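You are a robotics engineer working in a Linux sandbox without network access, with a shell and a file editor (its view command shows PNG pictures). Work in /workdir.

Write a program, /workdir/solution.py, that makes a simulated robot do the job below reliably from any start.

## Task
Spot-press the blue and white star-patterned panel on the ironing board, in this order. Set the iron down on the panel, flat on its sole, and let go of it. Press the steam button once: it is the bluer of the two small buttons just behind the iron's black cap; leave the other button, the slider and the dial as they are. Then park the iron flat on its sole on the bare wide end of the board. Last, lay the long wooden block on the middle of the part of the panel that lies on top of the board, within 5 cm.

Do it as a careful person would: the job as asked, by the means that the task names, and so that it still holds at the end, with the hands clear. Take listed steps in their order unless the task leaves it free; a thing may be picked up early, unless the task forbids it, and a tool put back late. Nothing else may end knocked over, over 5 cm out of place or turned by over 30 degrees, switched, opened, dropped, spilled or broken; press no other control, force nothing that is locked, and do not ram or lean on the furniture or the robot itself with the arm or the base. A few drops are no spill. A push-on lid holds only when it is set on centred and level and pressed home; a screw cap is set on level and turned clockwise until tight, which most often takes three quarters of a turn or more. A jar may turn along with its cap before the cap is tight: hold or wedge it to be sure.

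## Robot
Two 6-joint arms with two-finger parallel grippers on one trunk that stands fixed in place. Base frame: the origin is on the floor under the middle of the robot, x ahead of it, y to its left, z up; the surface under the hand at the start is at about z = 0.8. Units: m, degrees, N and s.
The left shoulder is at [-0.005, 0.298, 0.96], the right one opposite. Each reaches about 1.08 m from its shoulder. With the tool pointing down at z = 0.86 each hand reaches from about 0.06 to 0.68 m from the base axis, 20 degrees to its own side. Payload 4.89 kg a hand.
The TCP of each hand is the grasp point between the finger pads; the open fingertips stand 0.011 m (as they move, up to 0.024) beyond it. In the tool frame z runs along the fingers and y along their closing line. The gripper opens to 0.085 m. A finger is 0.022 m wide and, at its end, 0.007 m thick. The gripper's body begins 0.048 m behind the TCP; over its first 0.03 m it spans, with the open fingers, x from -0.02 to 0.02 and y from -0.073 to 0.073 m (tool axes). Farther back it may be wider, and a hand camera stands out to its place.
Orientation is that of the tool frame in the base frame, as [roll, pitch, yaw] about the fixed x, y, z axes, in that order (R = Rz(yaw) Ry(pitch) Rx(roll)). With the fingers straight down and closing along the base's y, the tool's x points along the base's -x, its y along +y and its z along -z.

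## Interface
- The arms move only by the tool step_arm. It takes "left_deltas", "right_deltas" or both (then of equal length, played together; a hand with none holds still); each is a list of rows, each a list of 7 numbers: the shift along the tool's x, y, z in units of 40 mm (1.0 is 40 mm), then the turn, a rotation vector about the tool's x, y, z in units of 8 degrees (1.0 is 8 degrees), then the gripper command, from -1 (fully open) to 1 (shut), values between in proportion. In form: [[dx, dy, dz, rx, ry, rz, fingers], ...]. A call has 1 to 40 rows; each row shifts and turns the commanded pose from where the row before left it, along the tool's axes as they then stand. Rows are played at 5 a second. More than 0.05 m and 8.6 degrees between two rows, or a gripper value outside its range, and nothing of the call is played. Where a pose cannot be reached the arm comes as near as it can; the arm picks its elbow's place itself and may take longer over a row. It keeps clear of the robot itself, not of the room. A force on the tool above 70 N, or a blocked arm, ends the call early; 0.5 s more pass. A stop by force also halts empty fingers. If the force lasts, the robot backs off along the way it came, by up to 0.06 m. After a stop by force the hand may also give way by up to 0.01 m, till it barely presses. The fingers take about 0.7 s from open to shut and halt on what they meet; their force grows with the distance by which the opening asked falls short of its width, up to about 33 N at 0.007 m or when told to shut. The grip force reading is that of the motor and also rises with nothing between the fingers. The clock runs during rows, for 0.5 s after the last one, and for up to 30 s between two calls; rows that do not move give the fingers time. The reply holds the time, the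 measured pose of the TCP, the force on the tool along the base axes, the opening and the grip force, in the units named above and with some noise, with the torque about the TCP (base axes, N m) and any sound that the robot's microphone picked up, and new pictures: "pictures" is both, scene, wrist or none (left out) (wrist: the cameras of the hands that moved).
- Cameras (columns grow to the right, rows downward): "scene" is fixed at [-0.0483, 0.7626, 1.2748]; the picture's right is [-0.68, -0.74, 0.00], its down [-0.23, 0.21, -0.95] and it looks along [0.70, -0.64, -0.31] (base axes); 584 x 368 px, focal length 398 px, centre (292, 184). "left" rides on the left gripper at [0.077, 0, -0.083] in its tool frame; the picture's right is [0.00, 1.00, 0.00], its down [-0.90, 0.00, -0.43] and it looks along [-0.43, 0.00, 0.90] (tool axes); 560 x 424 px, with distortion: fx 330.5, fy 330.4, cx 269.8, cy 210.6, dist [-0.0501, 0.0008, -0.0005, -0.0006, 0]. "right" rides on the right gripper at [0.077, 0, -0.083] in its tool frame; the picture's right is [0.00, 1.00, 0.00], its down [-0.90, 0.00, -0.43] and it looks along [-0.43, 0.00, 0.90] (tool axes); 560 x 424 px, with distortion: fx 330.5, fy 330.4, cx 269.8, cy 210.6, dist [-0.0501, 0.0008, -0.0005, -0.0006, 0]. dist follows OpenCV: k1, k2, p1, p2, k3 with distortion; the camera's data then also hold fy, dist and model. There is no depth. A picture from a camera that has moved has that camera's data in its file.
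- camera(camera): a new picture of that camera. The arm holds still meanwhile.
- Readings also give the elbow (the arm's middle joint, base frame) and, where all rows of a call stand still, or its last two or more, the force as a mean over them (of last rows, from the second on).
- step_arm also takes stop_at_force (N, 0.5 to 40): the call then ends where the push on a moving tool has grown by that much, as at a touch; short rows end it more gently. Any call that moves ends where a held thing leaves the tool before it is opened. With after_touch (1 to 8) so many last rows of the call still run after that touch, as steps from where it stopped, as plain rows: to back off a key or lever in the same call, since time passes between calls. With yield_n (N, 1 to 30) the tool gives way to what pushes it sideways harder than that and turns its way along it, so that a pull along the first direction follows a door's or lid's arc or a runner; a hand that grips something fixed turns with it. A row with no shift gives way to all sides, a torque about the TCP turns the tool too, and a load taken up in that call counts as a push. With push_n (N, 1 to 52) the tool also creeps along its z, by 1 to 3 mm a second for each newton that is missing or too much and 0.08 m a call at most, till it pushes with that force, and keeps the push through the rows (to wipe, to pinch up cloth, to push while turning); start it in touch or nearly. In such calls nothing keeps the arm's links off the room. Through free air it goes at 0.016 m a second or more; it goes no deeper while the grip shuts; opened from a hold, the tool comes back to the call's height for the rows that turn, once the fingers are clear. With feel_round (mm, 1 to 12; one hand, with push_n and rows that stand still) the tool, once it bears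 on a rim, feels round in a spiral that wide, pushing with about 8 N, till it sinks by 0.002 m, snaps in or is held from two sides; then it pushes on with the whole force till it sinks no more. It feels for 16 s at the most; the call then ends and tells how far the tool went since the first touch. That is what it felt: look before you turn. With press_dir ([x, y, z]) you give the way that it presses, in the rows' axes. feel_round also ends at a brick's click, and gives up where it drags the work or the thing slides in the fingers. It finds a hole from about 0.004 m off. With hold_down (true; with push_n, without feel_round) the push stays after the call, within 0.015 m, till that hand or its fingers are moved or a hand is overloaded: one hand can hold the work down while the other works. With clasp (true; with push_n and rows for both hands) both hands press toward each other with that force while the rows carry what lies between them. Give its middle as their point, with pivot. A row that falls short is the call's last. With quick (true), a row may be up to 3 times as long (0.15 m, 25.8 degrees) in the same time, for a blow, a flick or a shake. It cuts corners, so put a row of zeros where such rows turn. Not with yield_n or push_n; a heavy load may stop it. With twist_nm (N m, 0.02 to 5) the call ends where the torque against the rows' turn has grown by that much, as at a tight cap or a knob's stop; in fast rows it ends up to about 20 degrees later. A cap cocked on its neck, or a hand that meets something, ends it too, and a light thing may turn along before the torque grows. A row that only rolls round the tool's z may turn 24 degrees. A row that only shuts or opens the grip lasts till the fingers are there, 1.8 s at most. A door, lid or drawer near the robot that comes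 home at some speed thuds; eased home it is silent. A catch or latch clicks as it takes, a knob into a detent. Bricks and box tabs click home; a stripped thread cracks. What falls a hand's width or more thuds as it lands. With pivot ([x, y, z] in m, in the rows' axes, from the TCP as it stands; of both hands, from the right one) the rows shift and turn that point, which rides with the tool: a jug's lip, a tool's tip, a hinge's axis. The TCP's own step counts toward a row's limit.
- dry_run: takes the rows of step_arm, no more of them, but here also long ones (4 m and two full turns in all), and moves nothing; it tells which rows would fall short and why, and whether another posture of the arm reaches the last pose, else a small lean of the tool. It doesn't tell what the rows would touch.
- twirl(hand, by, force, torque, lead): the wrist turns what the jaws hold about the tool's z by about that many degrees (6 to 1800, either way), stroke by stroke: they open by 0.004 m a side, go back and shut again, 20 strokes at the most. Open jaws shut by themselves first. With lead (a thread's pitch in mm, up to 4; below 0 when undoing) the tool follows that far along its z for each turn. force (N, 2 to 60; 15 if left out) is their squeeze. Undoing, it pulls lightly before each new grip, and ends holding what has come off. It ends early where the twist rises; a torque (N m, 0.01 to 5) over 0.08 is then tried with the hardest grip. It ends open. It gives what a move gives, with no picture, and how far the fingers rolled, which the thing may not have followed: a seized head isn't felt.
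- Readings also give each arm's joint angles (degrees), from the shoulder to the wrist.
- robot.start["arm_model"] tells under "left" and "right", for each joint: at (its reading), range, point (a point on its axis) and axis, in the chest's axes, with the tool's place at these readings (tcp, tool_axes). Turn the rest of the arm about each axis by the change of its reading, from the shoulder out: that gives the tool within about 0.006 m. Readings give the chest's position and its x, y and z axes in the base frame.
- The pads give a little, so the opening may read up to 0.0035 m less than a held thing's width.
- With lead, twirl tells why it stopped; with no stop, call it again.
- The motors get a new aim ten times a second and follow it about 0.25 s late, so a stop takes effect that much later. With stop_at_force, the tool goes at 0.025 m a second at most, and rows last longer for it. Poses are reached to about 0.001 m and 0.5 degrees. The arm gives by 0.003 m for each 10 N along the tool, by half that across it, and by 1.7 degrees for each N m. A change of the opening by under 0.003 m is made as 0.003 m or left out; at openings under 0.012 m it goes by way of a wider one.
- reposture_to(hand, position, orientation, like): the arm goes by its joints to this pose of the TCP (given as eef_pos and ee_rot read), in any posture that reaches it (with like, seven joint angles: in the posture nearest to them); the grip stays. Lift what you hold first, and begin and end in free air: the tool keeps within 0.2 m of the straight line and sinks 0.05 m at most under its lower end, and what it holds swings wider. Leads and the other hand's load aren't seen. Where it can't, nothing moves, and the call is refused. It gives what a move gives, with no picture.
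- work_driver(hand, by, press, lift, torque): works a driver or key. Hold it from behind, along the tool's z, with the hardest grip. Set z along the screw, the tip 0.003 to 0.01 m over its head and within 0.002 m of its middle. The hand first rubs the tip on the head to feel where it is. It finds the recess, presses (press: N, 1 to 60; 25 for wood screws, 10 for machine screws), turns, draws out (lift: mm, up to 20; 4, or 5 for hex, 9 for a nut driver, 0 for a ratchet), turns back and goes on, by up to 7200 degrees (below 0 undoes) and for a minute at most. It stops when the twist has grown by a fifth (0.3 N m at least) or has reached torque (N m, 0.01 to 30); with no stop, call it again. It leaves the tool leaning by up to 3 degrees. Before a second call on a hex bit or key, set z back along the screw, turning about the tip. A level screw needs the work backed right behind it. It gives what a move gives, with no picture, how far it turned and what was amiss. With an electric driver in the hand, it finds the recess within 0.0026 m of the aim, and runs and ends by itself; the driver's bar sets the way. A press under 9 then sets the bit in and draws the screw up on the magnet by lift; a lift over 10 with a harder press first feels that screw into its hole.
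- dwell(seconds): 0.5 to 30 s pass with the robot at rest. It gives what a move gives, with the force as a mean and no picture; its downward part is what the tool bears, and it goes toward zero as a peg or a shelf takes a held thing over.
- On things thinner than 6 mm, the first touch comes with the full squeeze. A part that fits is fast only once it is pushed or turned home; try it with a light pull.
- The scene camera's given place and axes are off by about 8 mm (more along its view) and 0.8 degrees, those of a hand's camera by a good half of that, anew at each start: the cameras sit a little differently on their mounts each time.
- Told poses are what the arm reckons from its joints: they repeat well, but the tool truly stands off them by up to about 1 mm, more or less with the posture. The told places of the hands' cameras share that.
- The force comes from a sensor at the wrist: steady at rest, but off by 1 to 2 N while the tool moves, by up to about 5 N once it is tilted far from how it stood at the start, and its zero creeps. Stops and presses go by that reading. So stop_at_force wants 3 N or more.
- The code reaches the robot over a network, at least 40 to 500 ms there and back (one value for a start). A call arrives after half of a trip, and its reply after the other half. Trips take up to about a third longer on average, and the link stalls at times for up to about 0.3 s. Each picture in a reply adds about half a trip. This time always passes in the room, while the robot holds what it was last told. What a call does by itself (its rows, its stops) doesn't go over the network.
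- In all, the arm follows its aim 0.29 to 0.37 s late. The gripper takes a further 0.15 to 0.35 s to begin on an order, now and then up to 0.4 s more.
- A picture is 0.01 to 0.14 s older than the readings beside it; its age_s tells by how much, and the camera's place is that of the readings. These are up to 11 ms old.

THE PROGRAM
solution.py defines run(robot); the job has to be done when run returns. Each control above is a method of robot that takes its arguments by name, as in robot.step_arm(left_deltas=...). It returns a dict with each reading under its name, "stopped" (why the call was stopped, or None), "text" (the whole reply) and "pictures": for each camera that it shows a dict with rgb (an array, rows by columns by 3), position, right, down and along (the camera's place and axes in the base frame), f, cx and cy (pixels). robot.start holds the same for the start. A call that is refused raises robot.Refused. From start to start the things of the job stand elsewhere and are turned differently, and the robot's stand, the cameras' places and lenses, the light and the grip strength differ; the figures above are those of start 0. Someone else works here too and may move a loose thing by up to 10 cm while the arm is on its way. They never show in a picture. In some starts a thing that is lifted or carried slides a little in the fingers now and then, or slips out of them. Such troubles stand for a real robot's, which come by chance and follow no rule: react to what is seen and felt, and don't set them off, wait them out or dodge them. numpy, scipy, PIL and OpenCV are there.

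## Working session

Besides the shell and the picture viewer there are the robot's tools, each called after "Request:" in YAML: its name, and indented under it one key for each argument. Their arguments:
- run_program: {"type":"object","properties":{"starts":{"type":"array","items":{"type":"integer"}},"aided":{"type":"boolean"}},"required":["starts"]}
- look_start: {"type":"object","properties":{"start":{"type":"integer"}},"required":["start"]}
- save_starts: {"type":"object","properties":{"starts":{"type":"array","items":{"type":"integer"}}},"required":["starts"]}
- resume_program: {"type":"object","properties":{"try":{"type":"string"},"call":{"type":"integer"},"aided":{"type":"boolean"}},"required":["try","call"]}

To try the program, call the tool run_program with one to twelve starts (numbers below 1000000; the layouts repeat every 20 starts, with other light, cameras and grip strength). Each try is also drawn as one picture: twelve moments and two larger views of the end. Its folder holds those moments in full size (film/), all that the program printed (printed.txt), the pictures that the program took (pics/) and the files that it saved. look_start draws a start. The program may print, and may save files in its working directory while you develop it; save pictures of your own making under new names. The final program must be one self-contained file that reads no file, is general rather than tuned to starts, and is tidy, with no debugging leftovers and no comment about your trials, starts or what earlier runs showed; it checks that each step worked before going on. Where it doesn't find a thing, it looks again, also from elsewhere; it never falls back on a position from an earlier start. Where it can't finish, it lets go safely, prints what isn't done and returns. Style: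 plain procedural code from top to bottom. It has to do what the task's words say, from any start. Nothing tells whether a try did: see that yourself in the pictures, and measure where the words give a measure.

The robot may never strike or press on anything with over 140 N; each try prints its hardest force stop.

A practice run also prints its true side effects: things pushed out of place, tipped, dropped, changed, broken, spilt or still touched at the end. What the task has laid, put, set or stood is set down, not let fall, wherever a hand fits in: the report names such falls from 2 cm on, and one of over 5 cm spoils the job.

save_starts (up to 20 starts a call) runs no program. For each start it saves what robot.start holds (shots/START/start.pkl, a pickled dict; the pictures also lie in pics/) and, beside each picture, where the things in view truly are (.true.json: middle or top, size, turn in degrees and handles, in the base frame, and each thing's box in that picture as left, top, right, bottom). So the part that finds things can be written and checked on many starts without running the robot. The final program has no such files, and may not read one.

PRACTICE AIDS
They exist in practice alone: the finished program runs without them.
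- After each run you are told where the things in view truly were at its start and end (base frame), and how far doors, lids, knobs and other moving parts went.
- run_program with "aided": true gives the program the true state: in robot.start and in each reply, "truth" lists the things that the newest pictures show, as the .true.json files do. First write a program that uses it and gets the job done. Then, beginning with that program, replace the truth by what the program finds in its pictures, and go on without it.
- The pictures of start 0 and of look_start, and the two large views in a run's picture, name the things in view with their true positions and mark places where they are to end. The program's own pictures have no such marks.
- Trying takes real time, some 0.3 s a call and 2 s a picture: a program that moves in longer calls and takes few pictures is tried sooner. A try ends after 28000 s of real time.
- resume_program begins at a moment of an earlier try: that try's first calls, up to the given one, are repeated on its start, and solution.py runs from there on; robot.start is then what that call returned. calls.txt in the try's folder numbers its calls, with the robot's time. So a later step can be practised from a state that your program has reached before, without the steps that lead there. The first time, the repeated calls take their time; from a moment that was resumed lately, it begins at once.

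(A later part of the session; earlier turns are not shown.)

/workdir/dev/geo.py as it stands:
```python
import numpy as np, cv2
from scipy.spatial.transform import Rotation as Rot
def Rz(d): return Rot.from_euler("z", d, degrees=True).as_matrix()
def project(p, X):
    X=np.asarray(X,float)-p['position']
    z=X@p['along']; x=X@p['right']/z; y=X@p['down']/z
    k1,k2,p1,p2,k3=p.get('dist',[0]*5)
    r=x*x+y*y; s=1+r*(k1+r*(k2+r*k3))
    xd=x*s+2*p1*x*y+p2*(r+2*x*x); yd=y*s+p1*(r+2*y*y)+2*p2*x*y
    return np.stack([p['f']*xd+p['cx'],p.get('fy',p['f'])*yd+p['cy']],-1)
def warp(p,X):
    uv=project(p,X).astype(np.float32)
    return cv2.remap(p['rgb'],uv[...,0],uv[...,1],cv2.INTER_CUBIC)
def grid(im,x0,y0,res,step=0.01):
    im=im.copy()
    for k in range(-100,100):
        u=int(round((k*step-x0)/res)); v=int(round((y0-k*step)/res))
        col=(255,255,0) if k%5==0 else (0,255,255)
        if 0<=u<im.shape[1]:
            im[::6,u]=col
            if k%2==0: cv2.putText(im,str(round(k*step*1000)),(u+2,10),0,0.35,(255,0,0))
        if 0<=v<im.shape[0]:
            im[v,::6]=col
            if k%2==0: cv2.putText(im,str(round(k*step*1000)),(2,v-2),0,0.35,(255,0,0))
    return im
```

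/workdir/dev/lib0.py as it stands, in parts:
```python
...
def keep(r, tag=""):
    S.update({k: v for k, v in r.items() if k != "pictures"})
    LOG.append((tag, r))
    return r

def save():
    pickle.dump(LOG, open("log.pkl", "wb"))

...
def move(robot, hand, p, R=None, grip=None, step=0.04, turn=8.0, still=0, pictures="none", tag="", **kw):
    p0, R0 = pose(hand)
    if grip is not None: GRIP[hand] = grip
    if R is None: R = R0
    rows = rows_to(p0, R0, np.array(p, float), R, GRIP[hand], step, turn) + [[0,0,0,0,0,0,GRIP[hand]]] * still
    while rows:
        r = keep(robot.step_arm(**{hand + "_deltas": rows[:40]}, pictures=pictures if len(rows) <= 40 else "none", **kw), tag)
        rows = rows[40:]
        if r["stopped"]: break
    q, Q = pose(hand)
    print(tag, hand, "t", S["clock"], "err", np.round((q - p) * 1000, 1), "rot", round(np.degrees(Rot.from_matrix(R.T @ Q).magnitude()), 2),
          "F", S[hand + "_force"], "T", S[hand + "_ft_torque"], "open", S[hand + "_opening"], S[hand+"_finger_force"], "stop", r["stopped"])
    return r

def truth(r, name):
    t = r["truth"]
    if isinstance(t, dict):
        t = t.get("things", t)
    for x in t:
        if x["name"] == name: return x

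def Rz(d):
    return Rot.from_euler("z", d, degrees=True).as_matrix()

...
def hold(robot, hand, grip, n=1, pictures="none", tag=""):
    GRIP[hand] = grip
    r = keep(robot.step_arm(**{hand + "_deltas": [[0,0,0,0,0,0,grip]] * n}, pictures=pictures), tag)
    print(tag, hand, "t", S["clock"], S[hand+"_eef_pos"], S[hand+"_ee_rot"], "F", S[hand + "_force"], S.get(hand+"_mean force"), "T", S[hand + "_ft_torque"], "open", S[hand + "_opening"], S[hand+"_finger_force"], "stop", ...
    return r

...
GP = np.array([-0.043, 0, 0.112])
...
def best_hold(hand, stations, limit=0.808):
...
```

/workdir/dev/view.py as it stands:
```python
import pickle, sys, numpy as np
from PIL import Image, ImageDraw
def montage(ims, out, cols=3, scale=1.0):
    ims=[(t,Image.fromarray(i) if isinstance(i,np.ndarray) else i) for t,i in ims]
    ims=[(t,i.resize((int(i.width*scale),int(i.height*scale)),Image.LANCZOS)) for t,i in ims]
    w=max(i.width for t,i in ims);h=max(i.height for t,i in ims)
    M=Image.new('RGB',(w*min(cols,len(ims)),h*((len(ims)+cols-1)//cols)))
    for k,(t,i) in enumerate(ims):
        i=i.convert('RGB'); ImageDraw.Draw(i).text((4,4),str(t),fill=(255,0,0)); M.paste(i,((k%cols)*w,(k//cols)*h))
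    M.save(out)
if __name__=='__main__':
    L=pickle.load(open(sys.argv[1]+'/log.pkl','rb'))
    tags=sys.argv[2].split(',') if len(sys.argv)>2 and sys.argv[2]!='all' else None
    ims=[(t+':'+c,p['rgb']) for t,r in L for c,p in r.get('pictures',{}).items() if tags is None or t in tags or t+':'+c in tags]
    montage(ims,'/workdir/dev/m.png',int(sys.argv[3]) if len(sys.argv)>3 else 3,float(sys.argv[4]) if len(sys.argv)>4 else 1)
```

View /workdir/dev/m.png

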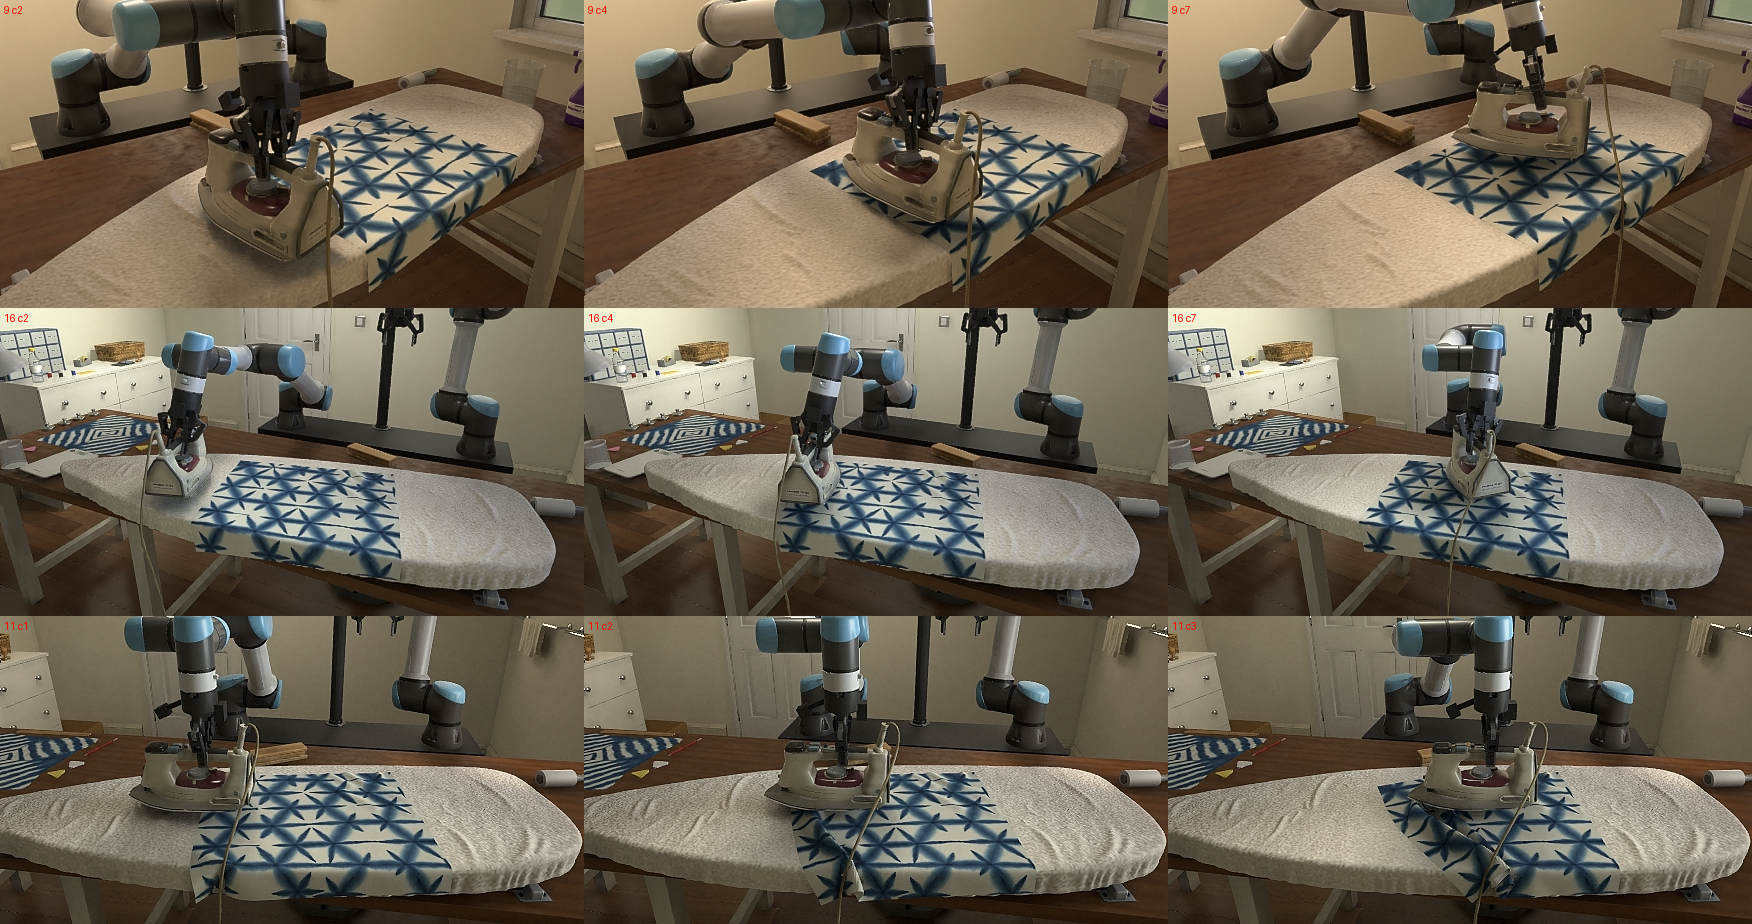

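```bash
cd /workdir/dev; python3 -c "
import pickle
for s in [0,4,6,11,5,17,15,18]:
    r=pickle.load(open(f'../shots/{s}/start.pkl','rb')); print(s, r['pictures']['scene']['position'][0])
" > keys.txt; cat keys.txt; cat > e5.py <<'EOF'

def run(robot):
    r = keep(robot.start, "start")
    key = round(float(r["pictures"]["scene"]["position"][0]), 4)
    vb, turn, lift = PAR[key]
    print("PAR", vb, turn, lift)
    b = truth(r, "ironing board"); B = np.array(b["top"])
    BW = lambda u, v, z=0: B + Rz(-80.5) @ np.array([u, v, z])
    it = truth(r, "steam iron")
    c = np.array(it["centre"]); c[2] = 0.9; yaw = it["yaw"]
    G = c + Rz(yaw) @ GP
    boss = np.array([-0.145, 0, 0])
    u0, v0, _ = Rz(80.5) @ (c + Rz(yaw) @ boss - B)
    at = lambda u, v, y: (BW(u, v, lift) + Rz(y) @ (GP - boss), y)
    st = [at(u0, v0 + (vb - v0) * k / 4, yaw + (turn - yaw) * k / 4) for k in range(5)] + [at(u, vb, turn) for u in (0.1, -0.03)]
    try:
        hand = "right"
        H = best_hold(hand, st); R = Rz(yaw) @ H
        move(robot, hand, G - 0.13 * R[:, 2] + [-0.04, 0, 0], R, grip=-0.4, tag="above")
        move(robot, hand, G - 0.06 * R[:, 2], R, grip=-0.4, tag="hover")
        move(robot, hand, G, R, step=0.015, tag="in")
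        r = hold(robot, hand, 1, 1, tag="shut")
        for k, (p, y) in enumerate(st):
            r = move(robot, hand, p, Rz(y) @ H, step=0.015, turn=5, tag="c%d" % k, pictures="scene" if k in (4, 6) else "none")
    finally:
        save()
EOF
python3 - <<'EOF'
keys=dict(l.split() for l in open('/workdir/dev/keys.txt'))
P={'0':(0.18,-170,0.025),'4':(0.15,-170,0.025),'6':(0.12,-170,0.025),'11':(0.15,-140,0.025),'5':(0.135,-170,0.025),'17':(0.09,-170,0.025),'15':(0.12,-170,0.045),'18':(0.18,-125,0.025)}
open('/workdir/dev/par.py','w').write('PAR = '+repr({float(keys[k]):v for k,v in P.items()})+'\n')
EOF
cat lib0.py par.py e5.py | sed 's/^    print(tag, hand, "t", S\["clock"\], "err"/    if r["stopped"] or np.linalg.norm(q - p) > 0.003: print(tag, hand, "t", S["clock"], "err"/' > ../solution.py
```

```text
0 -0.0483
4 0.1516
6 1.2073
11 1.6247
5 1.5966
17 0.0392
15 1.6082
18 1.5219
```

Request:
run_program:
  starts: [0,4,6,11,5,17,15,18]
  aided: true

```text
start 0: the program ran to its end; ended at 26 s after 11 calls; force stops 0; side effects: iron is still touched; picture: runs/006_start0/film.png
truly, at the start (base frame, m): steam iron middle [0.845, -0.408, 0.993], turned -90.0 degrees; ironing board top [0.785, -0.02, 0.9], turned -81.0 degrees; steam burst button middle [0.855, -0.43, 1.026], slid to -0.0 (shut 0.0, open 0.005); ironing board wide end top [0.7, 0.39, 0.9], turned -81.0 degrees; wooden clapper middle [0.344, 0.211, 0.822], turned -128.0 degrees; steam slider middle [0.845, -0.404, 1.03], slid to 0.012 (shut 0.0, open 0.012); spray button middle [0.835, -0.43, 1.026], slid to -0.0 (shut 0.0, open 0.005); heat dial middle [0.843, -0.38, 0.965], turned to 0.0 degrees (shut 0.0, open 120.0)
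truly, at the end (base frame, m): steam iron middle [0.815, 0.015, 1.011], turned -170.0 degrees; ironing board top [0.785, -0.02, 0.9], turned -81.0 degrees; steam burst button middle [0.794, 0.001, 1.043], slid to -0.0 (shut 0.0, open 0.005); ironing board wide end top [0.7, 0.39, 0.9], turned -81.0 degrees; wooden clapper middle [0.344, 0.211, 0.822], turned -128.0 degrees; steam slider middle [0.818, 0.015, 1.048], slid to 0.012 (shut 0.0, open 0.012); heat dial middle [0.841, 0.022, 0.983], turned to 0.0 degrees (shut 0.0, open 120.0); spray button middle [0.791, 0.02, 1.044], slid to -0.0 (shut 0.0, open 0.005); iron filler cap middle [0.752, 0.003, 1.044], turned -170.0 degrees; star pattern fabric panel middle [0.834, -0.018, 0.896], its own corners [[0.571, 0.176, 0.903], [0.668, -0.307, 0.901], [1.027, -0.223, 0.813], [0.966, 0.265, 0.848]], 87% lying open; cutting mat middle [0.622, 0.156, 0.801], turned -80.0 degrees
truly, parts that move: steam burst button slides from 0 (shut) to 5 (open) mm: -0 at the start, -0 to -0 on the way, -0 at the end; steam slider slides from 0 (shut) to 12 (open) mm: 12 at the start, 12 to 12 on the way, 12 at the end; spray button slides from 0 (shut) to 5 (open) mm: -0 at the start, -0 to -0 on the way, -0 at the end; heat dial turns from 0 (shut) to 120 (open) degrees: 0 at the start, 0 to 0 on the way, 0 at the end
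PAR 0.18 -170 0.025
hold (146.0, 11, -5, np.float64(0.8078246529547576))
shut right t 9.2 [0.845, -0.3646, 1.0113] [175.0, 11.0, -90.8] F [-2.5, -0.2, 0.1] [-1.29, -0.02, 0.42] T [-0.03, -0.48, -0.02] open 0.0291 32.5 stop None

start 4: the program ran to its end; ended at 24 s after 11 calls; force stops 0; side effects: iron is still touched; picture: runs/006_start4/film.png
truly, at the start (base frame, m): steam iron middle [0.845, -0.408, 0.993], turned -90.0 degrees; ironing board top [0.785, -0.02, 0.9], turned -81.0 degrees; steam burst button middle [0.855, -0.43, 1.026], slid to -0.0 (shut 0.0, open 0.005); ironing board wide end top [0.7, 0.39, 0.9], turned -81.0 degrees; wooden clapper middle [0.394, -0.285, 0.822], turned -11.0 degrees
truly, at the end (base frame, m): steam iron middle [0.785, 0.01, 1.019], turned -170.0 degrees; ironing board top [0.785, -0.02, 0.9], turned -81.0 degrees; steam burst button middle [0.765, -0.004, 1.052], slid to -0.0 (shut 0.0, open 0.005); wooden clapper middle [0.394, -0.285, 0.822], turned -11.0 degrees; steam slider middle [0.789, 0.011, 1.056], slid to 0.012 (shut 0.0, open 0.012); heat dial middle [0.812, 0.016, 0.991], turned to 0.0 degrees (shut 0.0, open 120.0); spray button middle [0.761, 0.016, 1.052], slid to -0.0 (shut 0.0, open 0.005); iron filler cap middle [0.723, -0.001, 1.053], turned -170.0 degrees; star pattern fabric panel middle [0.834, -0.018, 0.896], its own corners [[0.571, 0.176, 0.903], [0.668, -0.307, 0.901], [1.027, -0.223, 0.813], [0.966, 0.265, 0.848]], 87% lying open; cutting mat middle [0.622, 0.156, 0.801], turned -80.0 degrees
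truly, parts that move: steam burst button slides from 0 (shut) to 5 (open) mm: -0 at the start, -0 to -0 on the way, -0 at the end; steam slider slides from 0 (shut) to 12 (open) mm: 12 at the start, 12 to 12 on the way, 12 at the end; spray button slides from 0 (shut) to 5 (open) mm: -0 at the start, -0 to -0 on the way, -0 at the end; heat dial turns from 0 (shut) to 120 (open) degrees: 0 at the start, 0 to 0 on the way, 0 at the end
PAR 0.15 -170 0.025
hold (40.0, 6, -2, np.float64(0.807008815338311))
shut right t 8.3 [0.8451, -0.365, 1.0118] [178.3, 6.2, -90.5] F [0.8, 0.0, 0.1] [0.44, -0.05, 0.44] T [-0.14, -0.38, -0.02] open 0.0293 35.9 stop None

start 6: the program ran to its end; ended at 28 s after 11 calls; force stops 0; side effects: iron is still touched; picture: runs/006_start6/film.png
truly, at the start (base frame, m): steam iron middle [0.845, -0.408, 0.993], turned -90.0 degrees; ironing board top [0.785, -0.02, 0.9], turned -80.0 degrees; steam burst button middle [0.855, -0.43, 1.026], slid to -0.0 (shut 0.0, open 0.005); ironing board wide end top [0.7, 0.39, 0.9], turned -80.0 degrees; wooden clapper middle [0.387, 0.201, 0.822], turned -93.0 degrees
truly, at the end (base frame, m): steam iron middle [0.756, 0.004, 1.018], turned -170.0 degrees; ironing board top [0.785, -0.02, 0.9], turned -80.0 degrees; steam burst button middle [0.736, -0.009, 1.05], slid to -0.0 (shut 0.0, open 0.005); wooden clapper middle [0.387, 0.201, 0.822], turned -93.0 degrees; steam slider middle [0.759, 0.005, 1.055], slid to 0.012 (shut 0.0, open 0.012); heat dial middle [0.783, 0.011, 0.989], turned to 0.0 degrees (shut 0.0, open 120.0); spray button middle [0.732, 0.01, 1.05], slid to -0.0 (shut 0.0, open 0.005); iron filler cap middle [0.693, -0.007, 1.051],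 turned -170.0 degrees; star pattern fabric panel middle [0.836, -0.007, 0.899], its own corners [[0.571, 0.177, 0.903], [0.697, -0.302, 0.901], [1.064, -0.105, 0.919], [0.966, 0.265, 0.848]], 80% lying open; cutting mat middle [0.622, 0.156, 0.801], turned -80.0 degrees
truly, parts that move: steam burst button slides from 0 (shut) to 5 (open) mm: -0 at the start, -0 to -0 on the way, -0 at the end; steam slider slides from 0 (shut) to 12 (open) mm: 12 at the start, 12 to 12 on the way, 12 at the end; spray button slides from 0 (shut) to 5 (open) mm: -0 at the start, -0 to -0 on the way, -0 at the end; heat dial turns from 0 (shut) to 120 (open) degrees: 0 at the start, 0 to 0 on the way, 0 at the end
PAR 0.12 -170 0.025
hold (1.0, 1, 0, np.float64(0.8055257908562455))
shut right t 9.7 [0.845, -0.3654, 1.0127] [179.9, 0.9, -90.2] F [1.0, -0.1, 3.7] [-0.04, -0.09, 1.49] T [0.08, 0.45, 0.09] open 0.0293 38.8 stop None

start 11: the program ran to its end; ended at 23 s after 11 calls; force stops 0; side effects: iron is still touched; picture: runs/006_start11/film.png
truly, at the start (base frame, m): steam iron middle [0.845, -0.408, 0.993], turned -90.0 degrees; ironing board top [0.785, -0.02, 0.9], turned -80.0 degrees; steam burst button middle [0.855, -0.43, 1.026], slid to -0.0 (shut 0.0, open 0.005); ironing board wide end top [0.7, 0.39, 0.9], turned -80.0 degrees; wooden clapper middle [0.325, -0.181, 0.822], turned -60.0 degrees
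truly, at the end (base frame, m): steam iron middle [0.818, -0.058, 1.019], turned -140.0 degrees; ironing board top [0.785, -0.02, 0.9], turned -80.0 degrees; steam burst button middle [0.807, -0.08, 1.051], slid to -0.0 (shut 0.0, open 0.005); ironing board wide end top [0.7, 0.39, 0.9], turned -80.0 degrees; wooden clapper middle [0.325, -0.181, 0.822], turned -60.0 degrees; steam slider middle [0.821, -0.056, 1.056], slid to 0.012 (shut 0.0, open 0.012); heat dial middle [0.839, -0.039, 0.99], turned to 0.0 degrees (shut 0.0, open 120.0); spray button middle [0.795, -0.065, 1.051], slid to -0.0 (shut 0.0, open 0.005); iron filler cap middle [0.77, -0.099, 1.052], turned -140.0 degrees; star pattern fabric panel middle [0.834, -0.017, 0.896], its own corners [[0.571, 0.177, 0.903], [0.668, -0.307, 0.901], [1.027, -0.223, 0.813], [0.966, 0.265, 0.848]], 87% lying open; cutting mat middle [0.622, 0.156, 0.801], turned -80.0 degrees
truly, parts that move: steam burst button slides from 0 (shut) to 5 (open) mm: -0 at the start, -0 to -0 on the way, -0 at the end; steam slider slides from 0 (shut) to 12 (open) mm: 12 at the start, 12 to 12 on the way, 12 at the end; spray button slides from 0 (shut) to 5 (open) mm: -0 at the start, -0 to -0 on the way, -0 at the end; heat dial turns from 0 (shut) to 120 (open) degrees: 0 at the start, 0 to 0 on the way, 0 at the end
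PAR 0.15 -140 0.025
hold (34.0, 5, 3, np.float64(0.8078186924607426))
shut right t 8.5 [0.8449, -0.3658, 1.012] [-177.0, 4.7, -89.7] F [1.1, -0.4, 0.6] [-0.08, -0.15, 0.98] T [0.0, -0.08, 0.0] open 0.0291 37.9 stop None

start 5: the program ran to its end; ended at 23 s after 11 calls; force stops 0; side effects: iron is still touched; picture: runs/006_start5/film.png
truly, at the start (base frame, m): steam iron middle [0.833, -0.328, 0.994], turned -87.0 degrees; ironing board top [0.785, 0.03, 0.9], turned -81.0 degrees; steam burst button middle [0.844, -0.35, 1.026], slid to -0.0 (shut 0.0, open 0.005); ironing board wide end top [0.7, 0.44, 0.9], turned -81.0 degrees; wooden clapper middle [0.377, -0.2, 0.822], turned -148.0 degrees; spray button middle [0.824, -0.351, 1.026], slid to -0.0 (shut 0.0, open 0.005); steam slider middle [0.833, -0.325, 1.031], slid to 0.012 (shut 0.0, open 0.012); iron filler cap middle [0.836, -0.391, 1.027], turned -87.0 degrees
truly, at the end (base frame, m): steam iron middle [0.771, 0.057, 1.019], turned -170.0 degrees; ironing board top [0.785, 0.03, 0.9], turned -81.0 degrees; steam burst button middle [0.75, 0.044, 1.051], slid to -0.0 (shut 0.0, open 0.005); ironing board wide end top [0.7, 0.44, 0.9], turned -81.0 degrees; wooden clapper middle [0.377, -0.2, 0.822], turned -148.0 degrees; steam slider middle [0.774, 0.058, 1.055], slid to 0.012 (shut 0.0, open 0.012); heat dial middle [0.798, 0.064, 0.99], turned to 0.0 degrees (shut 0.0, open 120.0); spray button middle [0.747, 0.064, 1.051], slid to -0.0 (shut 0.0, open 0.005); iron filler cap middle [0.708, 0.047, 1.052], turned -170.0 degrees; star pattern fabric panel middle [0.837, 0.046, 0.9], its own corners [[0.571, 0.226, 0.903], [0.705, -0.25, 0.901], [1.063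, -0.028, 0.905], [0.966, 0.315, 0.848]], 79% lying open; cutting mat middle [0.622, 0.206, 0.801], turned -80.0 degrees
truly, parts that move: steam burst button slides from 0 (shut) to 5 (open) mm: -0 at the start, -0 to -0 on the way, -0 at the end; spray button slides from 0 (shut) to 5 (open) mm: -0 at the start, -0 to -0 on the way, -0 at the end; steam slider slides from 0 (shut) to 12 (open) mm: 12 at the start, 12 to 12 on the way, 12 at the end; heat dial turns from 0 (shut) to 120 (open) degrees: 0 at the start, 0 to 0 on the way, 0 at the end
PAR 0.135 -170 0.025
hold (80.0, 8, -4, np.float64(0.8064562969125278))
shut right t 8.1 [0.8309, -0.2849, 1.0112] [176.0, 7.8, -87.8] F [0.1, -0.6, -0.4] [0.1, -0.56, -0.55] T [0.1, -0.02, -0.01] open 0.0293 40.5 stop None

start 17: the program ran to its end; ended at 25 s after 11 calls; force stops 0; side effects: iron is still touched; picture: runs/006_start17/film.png
truly, at the start (base frame, m): steam iron middle [0.804, -0.406, 0.993], turned -89.0 degrees; ironing board top [0.785, 0.03, 0.9], turned -81.0 degrees; steam burst button middle [0.814, -0.428, 1.026], slid to -0.0 (shut 0.0, open 0.005); ironing board wide end top [0.7, 0.44, 0.9], turned -81.0 degrees; wooden clapper middle [0.333, 0.159, 0.822], turned 147.0 degrees; steam slider middle [0.804, -0.402, 1.03], slid to 0.012 (shut 0.0, open 0.012); spray button middle [0.795, -0.428, 1.026], slid to -0.0 (shut 0.0, open 0.005); heat dial middle [0.802, -0.378, 0.965], turned to 0.0 degrees (shut 0.0, open 120.0); iron filler cap middle [0.805, -0.469, 1.027], turned -89.0 degrees
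truly, at the end (base frame, m): steam iron middle [0.728, 0.05, 1.014], turned -170.0 degrees; ironing board top [0.785, 0.03, 0.9], turned -81.0 degrees; steam burst button middle [0.708, 0.036, 1.047], slid to -0.0 (shut 0.0, open 0.005); ironing board wide end top [0.7, 0.44, 0.9], turned -81.0 degrees; wooden clapper middle [0.333, 0.159, 0.822], turned 147.0 degrees; steam slider middle [0.732, 0.05, 1.05], slid to 0.012 (shut 0.0, open 0.012); heat dial middle [0.754, 0.056, 0.984], turned to -0.0 degrees (shut 0.0, open 120.0); spray button middle [0.705, 0.055, 1.047], slid to -0.0 (shut 0.0, open 0.005); iron filler cap middle [0.666, 0.038, 1.049], turned -170.0 degrees; star pattern fabric panel middle [0.837, 0.043, 0.899], its own corners [[0.571, 0.226, 0.903], [0.7, -0.251, 0.901], [1.065, -0.074, 0.886], [0.966, 0.315, 0.848]], 82% lying open; cutting mat middle [0.622, 0.206, 0.801], turned -80.0 degrees
truly, parts that move: steam burst button slides from 0 (shut) to 5 (open) mm: -0 at the start, -0 to -0 on the way, -0 at the end; steam slider slides from 0 (shut) to 12 (open) mm: 12 at the start, 12 to 12 on the way, 12 at the end; spray button slides from 0 (shut) to 5 (open) mm: -0 at the start, -0 to -0 on the way, -0 at the end; heat dial turns from 0 (shut) to 120 (open) degrees: 0 at the start, 0 to 0 on the way, -0 at the end
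PAR 0.09 -170 0.025
hold (1.0, 0, -1, np.float64(0.8070932488176861))
shut right t 8.8 [0.8036, -0.364, 1.0123] [179.0, 0.1, -89.2] F [1.0, 0.5, 1.2] [-0.02, 0.26, 0.65] T [-0.05, 0.38, -0.05] open 0.0292 43.2 stop None

start 15: the program ran to its end; ended at 24 s after 11 calls; force stops 0; side effects: iron is still touched; picture: runs/006_start15/film.png
truly, at the start (base frame, m): steam iron middle [0.845, -0.424, 0.994], turned -103.0 degrees; ironing board top [0.785, -0.07, 0.9], turned -81.0 degrees; steam burst button middle [0.85, -0.449, 1.026], slid to -0.0 (shut 0.0, open 0.005); ironing board wide end top [0.7, 0.34, 0.9], turned -81.0 degrees; wooden clapper middle [0.353, 0.235, 0.822], turned 134.0 degrees; spray button middle [0.831, -0.444, 1.026], slid to -0.0 (shut 0.0, open 0.005); steam slider middle [0.846, -0.421, 1.031], slid to 0.012 (shut 0.0, open 0.012)
truly, at the end (base frame, m): steam iron middle [0.758, -0.046, 1.029], turned -170.0 degrees; steam burst button middle [0.738, -0.06, 1.062], slid to -0.0 (shut 0.0, open 0.005); ironing board wide end top [0.7, 0.34, 0.9], turned -81.0 degrees; wooden clapper middle [0.353, 0.235, 0.822], turned 134.0 degrees; steam slider middle [0.762, -0.046, 1.066], slid to 0.012 (shut 0.0, open 0.012); heat dial middle [0.784, -0.039, 1.0], turned to -0.0 degrees (shut 0.0, open 120.0); spray button middle [0.735, -0.041, 1.062], slid to -0.0 (shut 0.0, open 0.005); iron filler cap middle [0.696, -0.057, 1.064], turned -170.0 degrees; star pattern fabric panel middle [0.834, -0.067, 0.896], its own corners [[0.571, 0.126, 0.903], [0.668, -0.357, 0.901], [1.025, -0.269, 0.813], [0.966, 0.215, 0.848]], 87% lying open; cutting mat middle [0.622, 0.106, 0.801], turned -80.0 degrees
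truly, parts that move: steam burst button slides from 0 (shut) to 5 (open) mm: -0 at the start, -0 to -0 on the way, -0 at the end; spray button slides from 0 (shut) to 5 (open) mm: -0 at the start, -0 to -0 on the way, -0 at the end; steam slider slides from 0 (shut) to 12 (open) mm: 12 at the start, 12 to 12 on the way, 12 at the end; heat dial turns from 0 (shut) to 120 (open) degrees: 0 at the start, 0 to 0 on the way, -0 at the end
PAR 0.12 -170 0.045
hold (0.0, 0, 0, np.float64(0.7958016178088089))
shut right t 8.2 [0.855, -0.3827, 1.0121] [180.0, -0.1, -103.1] F [1.5, 0.3, 0.8] [1.3, 0.33, 0.98] T [-0.04, 0.18, 0.01] open 0.0293 41.9 stop None

start 18: the program ran to its end; ended at 21 s after 11 calls; force stops 0; side effects: iron is still touched; picture: runs/006_start18/film.png
truly, at the start (base frame, m): steam iron middle [0.839, -0.458, 0.993], turned -99.0 degrees; ironing board top [0.785, -0.02, 0.9], turned -80.0 degrees; steam burst button middle [0.845, -0.482, 1.026], slid to -0.0 (shut 0.0, open 0.005); ironing board wide end top [0.7, 0.39, 0.9], turned -80.0 degrees; wooden clapper middle [0.27, -0.093, 0.822], turned -134.0 degrees; spray button middle [0.826, -0.479, 1.026], slid to -0.0 (shut 0.0, open 0.005); steam slider middle [0.84, -0.455, 1.03], slid to 0.012 (shut 0.0, open 0.012)
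truly, at the end (base frame, m): steam iron middle [0.874, -0.079, 1.018], turned -125.0 degrees; ironing board top [0.785, -0.02, 0.9], turned -80.0 degrees; steam burst button middle [0.869, -0.103, 1.051], slid to -0.0 (shut 0.0, open 0.005); ironing board wide end top [0.7, 0.39, 0.9], turned -80.0 degrees; wooden clapper middle [0.27, -0.093, 0.822], turned -134.0 degrees; steam slider middle [0.876, -0.077, 1.055], slid to 0.012 (shut 0.0, open 0.012); heat dial middle [0.888, -0.056, 0.989], turned to -0.0 degrees (shut 0.0, open 120.0); spray button middle [0.853, -0.092, 1.051], slid to -0.0 (shut 0.0, open 0.005); iron filler cap middle [0.838, -0.131, 1.052], turned -125.0 degrees; star pattern fabric panel middle [0.834, -0.017, 0.896], its own corners [[0.571, 0.177, 0.903], [0.668, -0.307, 0.901], [1.027, -0.224, 0.813], [0.966, 0.265, 0.848]], 87% lying open; cutting mat middle [0.622, 0.156, 0.801], turned -80.0 degrees
truly, parts that move: steam burst button slides from 0 (shut) to 5 (open) mm: -0 at the start, -0 to -0 on the way, -0 at the end; spray button slides from 0 (shut) to 5 (open) mm: -0 at the start, -0 to -0 on the way, -0 at the end; steam slider slides from 0 (shut) to 12 (open) mm: 12 at the start, 12 to 12 on the way, 12 at the end; heat dial turns from 0 (shut) to 120 (open) degrees: 0 at the start, 0 to 0 on the way, -0 at the end
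PAR 0.18 -125 0.025
hold (193.0, 12, 7, np.float64(0.8073261502591216))
shut right t 8.1 [0.8457, -0.4157, 1.012] [-172.5, 12.1, -97.6] F [0.8, -0.6, 1.4] [0.3, -0.85, 1.22] T [0.0, -0.45, -0.1] open 0.0292 43.0 stop None
```

```bash
cd /workdir/dev; cat > reach.py <<'EOF'
exec(open('lib0.py').read())
import json
GP=np.array([-0.043,0,0.107])
def stretchv(hand,p,Z):
    side = 1 if hand == "left" else -1
    w = p - 0.2421 * Z - np.array([0.06, 0.42 * side, 0.96])
    a = np.arctan2(w[:,1], w[:,0]) + side * np.arcsin(0.134 / np.hypot(w[:,0], w[:,1]))
    n = np.stack([-np.sin(a), np.cos(a), 0*a],1)
    out = np.cross(Z, n); out /= np.linalg.norm(out,axis=1)[:,None]
    w = w - 0.1 * out
    return np.linalg.norm(w - n * (w*n).sum(1)[:,None],axis=1)
P,Q=[a.ravel() for a in np.meshgrid(np.arange(-5,17),np.arange(-30,31))]
Z=np.stack([-np.tan(np.radians(P)),np.tan(np.radians(Q)),-np.ones(len(P))],1);Z/=np.linalg.norm(Z,axis=1)[:,None]
def best(hand,st,limit=0.808):
    s=np.max([stretchv(hand,p,Z@Rz(y).T) for p,y in st],0)
    k=np.argmin(1e6*np.maximum(0,s-limit)+P**2+Q**2)
    return int(P[k]),int(Q[k]),round(float(s[k]),3)
for s in range(20):
    T={t['name']:t for t in json.load(open(f'../shots/{s}/pics/000_scene.true.json'))['things']}
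    B=np.array(T['ironing board']['top']);it=T['steam iron']
    c=np.array(it['centre']);c[2]=0.9;yaw=it['yaw']
    BW = lambda u, v, z=0: B + Rz(-80.5) @ np.array([u, v, z])
    boss = np.array([-0.145, 0, 0]); lift=0.03; vb=0.175
    u0, v0, _ = Rz(80.5) @ (c + Rz(yaw) @ boss - B)
    at = lambda u, v, y: (BW(u, v, lift) + Rz(y) @ (GP - boss), y)
    out=[]
    for turn in (-170,-155,-140):
        bb=None
        for us in np.arange(-0.12,0.121,0.02):
            ub=us-0.145*np.cos(np.radians(turn+80.5))
            st = [at(u0, v0 + (vb - v0) * k / 4, yaw + (turn - yaw) * k / 4) for k in range(5)] + [at(ub, vb, turn)]
            a=best('right',st); b=best('left',[at(ub,vb,turn),at(-0.42,vb,-170)])
            cost=1e6*(max(0,a[2]-0.808)+max(0,b[2]-0.808))+max(a[0]**2+a[1]**2,b[0]**2+b[1]**2)
            if bb is None or cost<bb[0]: bb=(cost,round(us,2),a,b)
        out.append(f'{turn}: u {bb[1]} R{bb[2]} L{bb[3]}')
    print(s,B[:2],round(u0,2),round(v0,2),' | '.join(out))
EOF
python3 reach.py; python3 -c "
import pickle,numpy as np
from geo import *
from view import montage
ims=[]
for run,t in [('005_start9','c7'),('006_start18','c6')]:
    r=dict(pickle.load(open(f'../runs/{run}/log.pkl','rb')))[t]
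    Rt=Rot.from_euler('xyz',r['right_ee_rot'],degrees=True).as_matrix()
    res=0.0005
    x,z=np.meshgrid(np.arange(-0.12,0.16,res),np.arange(-0.2,0.06,res))
    X=np.stack([x,0*x,z],-1)@Rt.T+r['right_eef_pos']
    ims.append((run,grid(np.clip(warp(r['pictures']['scene'],X)*1.8,0,255).astype(np.uint8),-0.12,0.2,res,0.02)))
montage(ims,'m.png',2)"
```

```text
0 [ 0.785 -0.02 ] 0.25 0.02 -170: u -0.02 R(10, -3, 0.808) L(6, 6, 0.806) | -155: u 0.0 R(11, 0, 0.806) L(7, 7, 0.808) | -140: u 0.02 R(12, 2, 0.807) L(5, 12, 0.807)
1 [ 0.835 -0.02 ] 0.23 -0.04 -170: u 0.0 R(16, -13, 0.808) L(16, 13, 0.807) | -155: u 0.08 R(16, 0, 0.806) L(16, 28, 0.808) | -140: u 0.04 R(16, 23, 0.808) L(9, 24, 0.808)
2 [0.835 0.03 ] 0.21 0.0 -170: u 0.1 R(16, -3, 0.814) L(16, 29, 0.806) | -155: u 0.12 R(16, 13, 0.814) L(15, 29, 0.807) | -140: u 0.12 R(16, 21, 0.808) L(12, 30, 0.807)
3 [0.835 0.03 ] 0.25 0.03 -170: u 0.1 R(16, 4, 0.82) L(16, 29, 0.806) | -155: u 0.12 R(16, 13, 0.814) L(15, 29, 0.807) | -140: u 0.12 R(16, 21, 0.808) L(12, 30, 0.807)
4 [ 0.785 -0.02 ] 0.25 0.02 -170: u -0.02 R(10, -3, 0.808) L(6, 6, 0.806) | -155: u 0.0 R(11, 0, 0.806) L(7, 7, 0.808) | -140: u 0.02 R(12, 2, 0.807) L(5, 12, 0.807)
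5 [0.785 0.03 ] 0.22 0.0 -170: u 0.04 R(11, -3, 0.807) L(9, 6, 0.808) | -155: u 0.06 R(12, 0, 0.805) L(9, 9, 0.808) | -140: u 0.06 R(14, 3, 0.808) L(5, 12, 0.808)
6 [ 0.785 -0.02 ] 0.25 0.02 -170: u -0.02 R(10, -3, 0.808) L(6, 6, 0.806) | -155: u 0.0 R(11, 0, 0.806) L(7, 7, 0.808) | -140: u 0.02 R(12, 2, 0.807) L(5, 12, 0.807)
7 [ 0.835 -0.07 ] 0.25 0.03 -170: u 0.02 R(16, 9, 0.806) L(16, 28, 0.806) | -155: u 0.0 R(16, 9, 0.806) L(14, 21, 0.808) | -140: u -0.02 R(16, 18, 0.808) L(8, 21, 0.808)
8 [ 0.835 -0.07 ] 0.24 0.05 -170: u 0.02 R(16, 10, 0.806) L(16, 28, 0.806) | -155: u 0.0 R(16, 10, 0.805) L(14, 21, 0.808) | -140: u -0.02 R(16, 18, 0.808) L(8, 21, 0.808)
9 [0.835 0.03 ] 0.3 0.06 -170: u 0.1 R(16, 8, 0.824) L(16, 29, 0.806) | -155: u 0.12 R(16, 13, 0.814) L(15, 29, 0.807) | -140: u 0.12 R(16, 21, 0.808) L(12, 30, 0.807)
10 [0.835 0.03 ] 0.25 0.02 -170: u 0.1 R(16, -4, 0.812) L(16, 29, 0.806) | -155: u 0.12 R(16, 13, 0.814) L(15, 29, 0.807) | -140: u 0.12 R(16, 21, 0.808) L(12, 30, 0.807)
11 [ 0.785 -0.02 ] 0.25 0.02 -170: u -0.02 R(10, -3, 0.808) L(6, 6, 0.806) | -155: u 0.0 R(11, 0, 0.806) L(7, 7, 0.808) | -140: u 0.02 R(12, 2, 0.807) L(5, 12, 0.807)
12 [ 0.785 -0.02 ] 0.34 0.07 -170: u 0.0 R(11, 5, 0.808) L(8, 7, 0.808) | -155: u 0.0 R(11, 5, 0.807) L(7, 7, 0.808) | -140: u 0.02 R(11, 6, 0.807) L(5, 12, 0.807)
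13 [ 0.785 -0.02 ] 0.32 -0.01 -170: u -0.02 R(10, -3, 0.808) L(6, 6, 0.806) | -155: u 0.0 R(11, 0, 0.806) L(7, 7, 0.808) | -140: u 0.02 R(12, 2, 0.807) L(5, 12, 0.807)
14 [ 0.785 -0.07 ] 0.26 0.05 -170: u -0.06 R(8, -2, 0.807) L(7, 4, 0.807) | -155: u -0.04 R(9, 0, 0.805) L(4, 9, 0.808) | -140: u -0.04 R(11, 2, 0.807) L(2, 10, 0.808)
15 [ 0.785 -0.07 ] 0.23 0.06 -170: u -0.06 R(8, -2, 0.807) L(7, 4, 0.807) | -155: u -0.04 R(9, 0, 0.805) L(4, 9, 0.808) | -140: u -0.04 R(11, 2, 0.807) L(2, 10, 0.808)
16 [ 0.835 -0.02 ] 0.4 0.05 -170: u 0.06 R(16, 10, 0.816) L(16, 28, 0.807) | -155: u 0.08 R(16, 11, 0.808) L(16, 28, 0.808) | -140: u 0.04 R(16, 23, 0.808) L(9, 24, 0.808)
17 [0.785 0.03 ] 0.29 -0.03 -170: u 0.04 R(11, -3, 0.807) L(9, 6, 0.808) | -155: u 0.06 R(12, 0, 0.805) L(9, 9, 0.808) | -140: u 0.06 R(14, 3, 0.808) L(5, 12, 0.808)
18 [ 0.785 -0.02 ] 0.3 0.03 -170: u -0.02 R(10, -3, 0.808) L(6, 6, 0.806) | -155: u 0.0 R(11, 0, 0.806) L(7, 7, 0.808) | -140: u 0.02 R(12, 2, 0.807) L(5, 12, 0.807)
19 [ 0.785 -0.07 ] 0.22 0.12 -170: u -0.06 R(10, 2, 0.805) L(7, 4, 0.807) | -155: u -0.04 R(9, 2, 0.806) L(4, 9, 0.808) | -140: u -0.04 R(11, 2, 0.807) L(2, 10, 0.808)
```

View /workdir/dev/m.png

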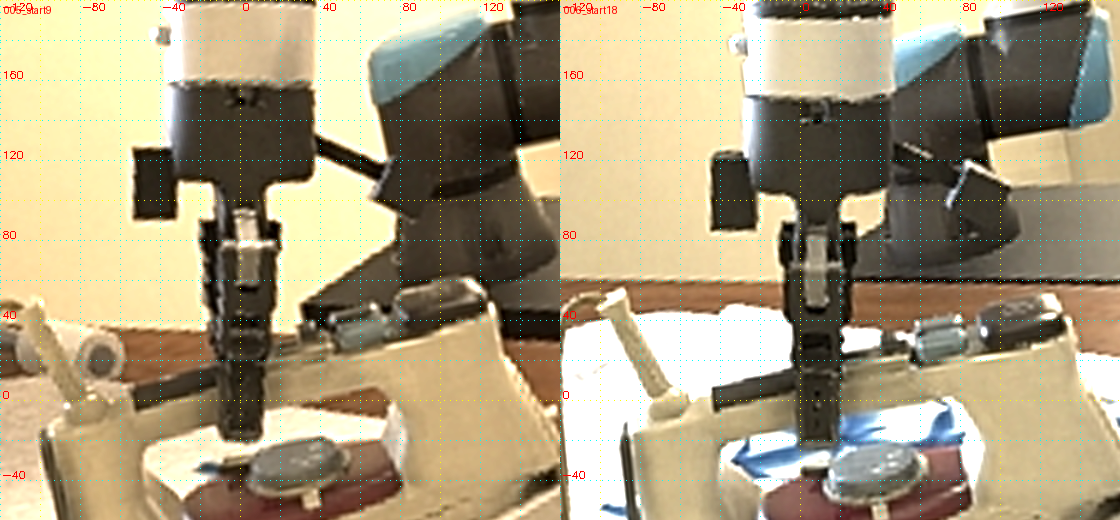

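```bash
cd /workdir/dev; python3 -c "
import pickle,numpy as np
from geo import *
for s in [0,15,17,4]:
    L=pickle.load(open(f'../runs/006_start{s}/log.pkl','rb'))
    print(s)
    for t,r in L:
        it=[x for x in r['truth'] if x['name']=='steam iron']
        if it and (t[0]=='c' or t=='shut'):
            it=it[0]; print('  ',t,r['clock'],np.round(1000*Rz(-it['yaw'])@(np.array(r['right_eef_pos'])-it['handles'][0]),1),it['tilt'],r['right_opening'],r['right_finger_force'],r['right_force'][2],r['right_ft_torque'],[l for l in r['text'].split('\n') if 'heard' in l])
"
```

```text
0
   shut 9.2 [-0.4  0.   0.3] 0 0.0291 32.5 0.1 [-0.03, -0.48, -0.02] []
   c0 10.6 [-0.5  0.9  0.1] 0 0.0291 33.1 -15.4 [-0.08, 0.05, -0.05] []
   c1 12.6 [-0.6 -0.6  0.4] 0 0.0291 32.8 -15.4 [-0.06, 0.02, 0.0] []
   c2 14.7 [-0.9 -0.3  5.5] 1 0.0291 32.5 -15.7 [0.0, -0.05, -0.02] []
   c3 17.5 [-0.5 -0.5  5.1] 1 0.0291 33.0 -15.4 [0.04, -0.05, 0.02] []
   c4 19.6 [-0.4  0.1  5.5] 1 0.0291 32.7 -15.6 [0.11, 0.0, 0.02] []
   c5 22.8 [0.4 0.3 5.3] 1 0.0291 32.7 -15.7 [0.09, -0.01, 0.0] []
   c6 25.7 [-0.4  0.5  8.7] 1 0.0291 32.9 -15.9 [0.1, -0.03, 0.01] []
15
   shut 8.2 [-0.3 -0.1  1.1] 0 0.0293 41.9 0.8 [-0.04, 0.18, 0.01] []
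   c0 9.9 [-0.7 -0.6  1.3] 1 0.0293 41.7 -14.9 [-0.13, 0.13, -0.05] []
   c1 12.5 [ 0.3 -0.6  1.4] 0 0.0293 41.5 -15.7 [-0.04, 0.22, -0.03] []
   c2 14.3 [ 0.5 -0.9  1.3] 0 0.0293 41.9 -15.6 [0.01, 0.13, 0.01] []
   c3 16.1 [ 0.4 -0.9  5.5] 1 0.0293 41.9 -15.4 [0.0, 0.12, -0.01] []
   c4 17.9 [ 0.2 -1.4  5.9] 1 0.0293 41.9 -14.8 [-0.07, 0.13, 0.01] []
   c5 20.7 [ 1.3 -1.1 10.9] 2 0.0293 41.9 -15.6 [0.02, 0.19, 0.0] []
   c6 23.6 [ 1.2 -1.  10.9] 1 0.0293 41.8 -15.0 [-0.06, 0.08, -0.01] []
17
   shut 8.8 [ 1.  -0.4  1.3] 0 0.0292 43.2 1.2 [-0.05, 0.38, -0.05] []
   c0 10.1 [0.7 0.3 0.9] 0 0.0292 43.1 -15.9 [-0.04, 0.0, -0.09] []
   c1 11.8 [ 1.3 -0.1  1.1] 0 0.0292 42.5 -16.0 [-0.02, 0.08, 0.0] []
   c2 13.9 [ 0.7 -0.3  1.4] 0 0.0292 42.9 -14.9 [0.03, 0.01, 0.0] []
   c3 15.5 [ 0.4 -0.3  1.6] 0 0.0292 43.1 -15.6 [0.01, -0.06, 0.02] []
   c4 18.2 [1.3 0.4 1. ] 0 0.0292 43.6 -15.2 [-0.02, 0.03, 0.01] []
   c5 21.6 [ 0.8 -0.   8.5] 1 0.0292 43.0 -15.5 [0.09, -0.12, -0.03] []
   c6 25.1 [0.8 0.1 8.6] 1 0.0292 43.0 -15.4 [0.1, 0.05, -0.02] []
4
   shut 8.3 [0.  0.1 0.8] 0 0.0293 35.9 0.1 [-0.14, -0.38, -0.02] []
   c0 10.3 [-0.7 -0.1  0.8] 0 0.0293 35.5 -14.9 [0.01, 0.11, -0.06] []
   c1 12.1 [-0.2  0.7  1.1] 1 0.0293 35.4 -15.3 [0.1, 0.08, -0.04] []
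   c2 13.9 [-0.7 -0.1  1.1] 0 0.0293 35.7 -15.7 [0.07, -0.04, 0.01] []
   c3 15.8 [-0.4 -0.   1.2] 1 0.0293 35.8 -15.2 [0.01, 0.07, 0.01] []
   c4 17.9 [-0.4  0.3  0.7] 1 0.0293 35.7 -15.4 [0.05, 0.09, 0.02] []
   c5 20.8 [-0.1 -0.3  0.7] 1 0.0293 36.1 -15.9 [0.08, 0.1, 0.02] []
   c6 23.4 [-0.8 -0.1  0.9] 0 0.0293 35.7 -15.4 [0.02, 0.04, 0.0] []
```

```bash
cd /workdir/dev; python3 -c "
import pickle,numpy as np
from geo import *
from view import montage
ims=[]
def draw(r,h,closed=False):
    p=r['pictures'][h];Rt=Rot.from_euler('xyz',r[h+'_ee_rot'],degrees=True).as_matrix()
    im=(255*(p['rgb']/255.)**0.6).astype(np.uint8); k=3
    im=cv2.resize(im,None,fx=k,fy=k,interpolation=cv2.INTER_CUBIC)
    for s in (-1,1):
        y0=0 if closed else 0.0425; z1=0.024 if closed else 0.011
        C=np.array([[x,s*y,z] for x in(-0.011,0.011) for y in (y0,y0+0.007) for z in (z1,z1-0.037)])
        uv=(project(p,C@Rt.T+r[h+'_eef_pos'])+0.5)*k-0.5
        for i in range(8):
            for b in (1,2,4):
                if i&b==0: cv2.line(im,tuple(map(int,uv[i])),tuple(map(int,uv[i|b])),(0,255,0),1)
    return im[230*k:]
L=dict(pickle.load(open('../runs/002_start17/log.pkl','rb')))
ims.append(('',draw(L['i'],'right')))
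r=pickle.load(open('../shots/2/start.pkl','rb')); ims.append(('',draw(r,'left')))
montage(ims,'m.png',1,0.8)"
```

```text
(no output)
```

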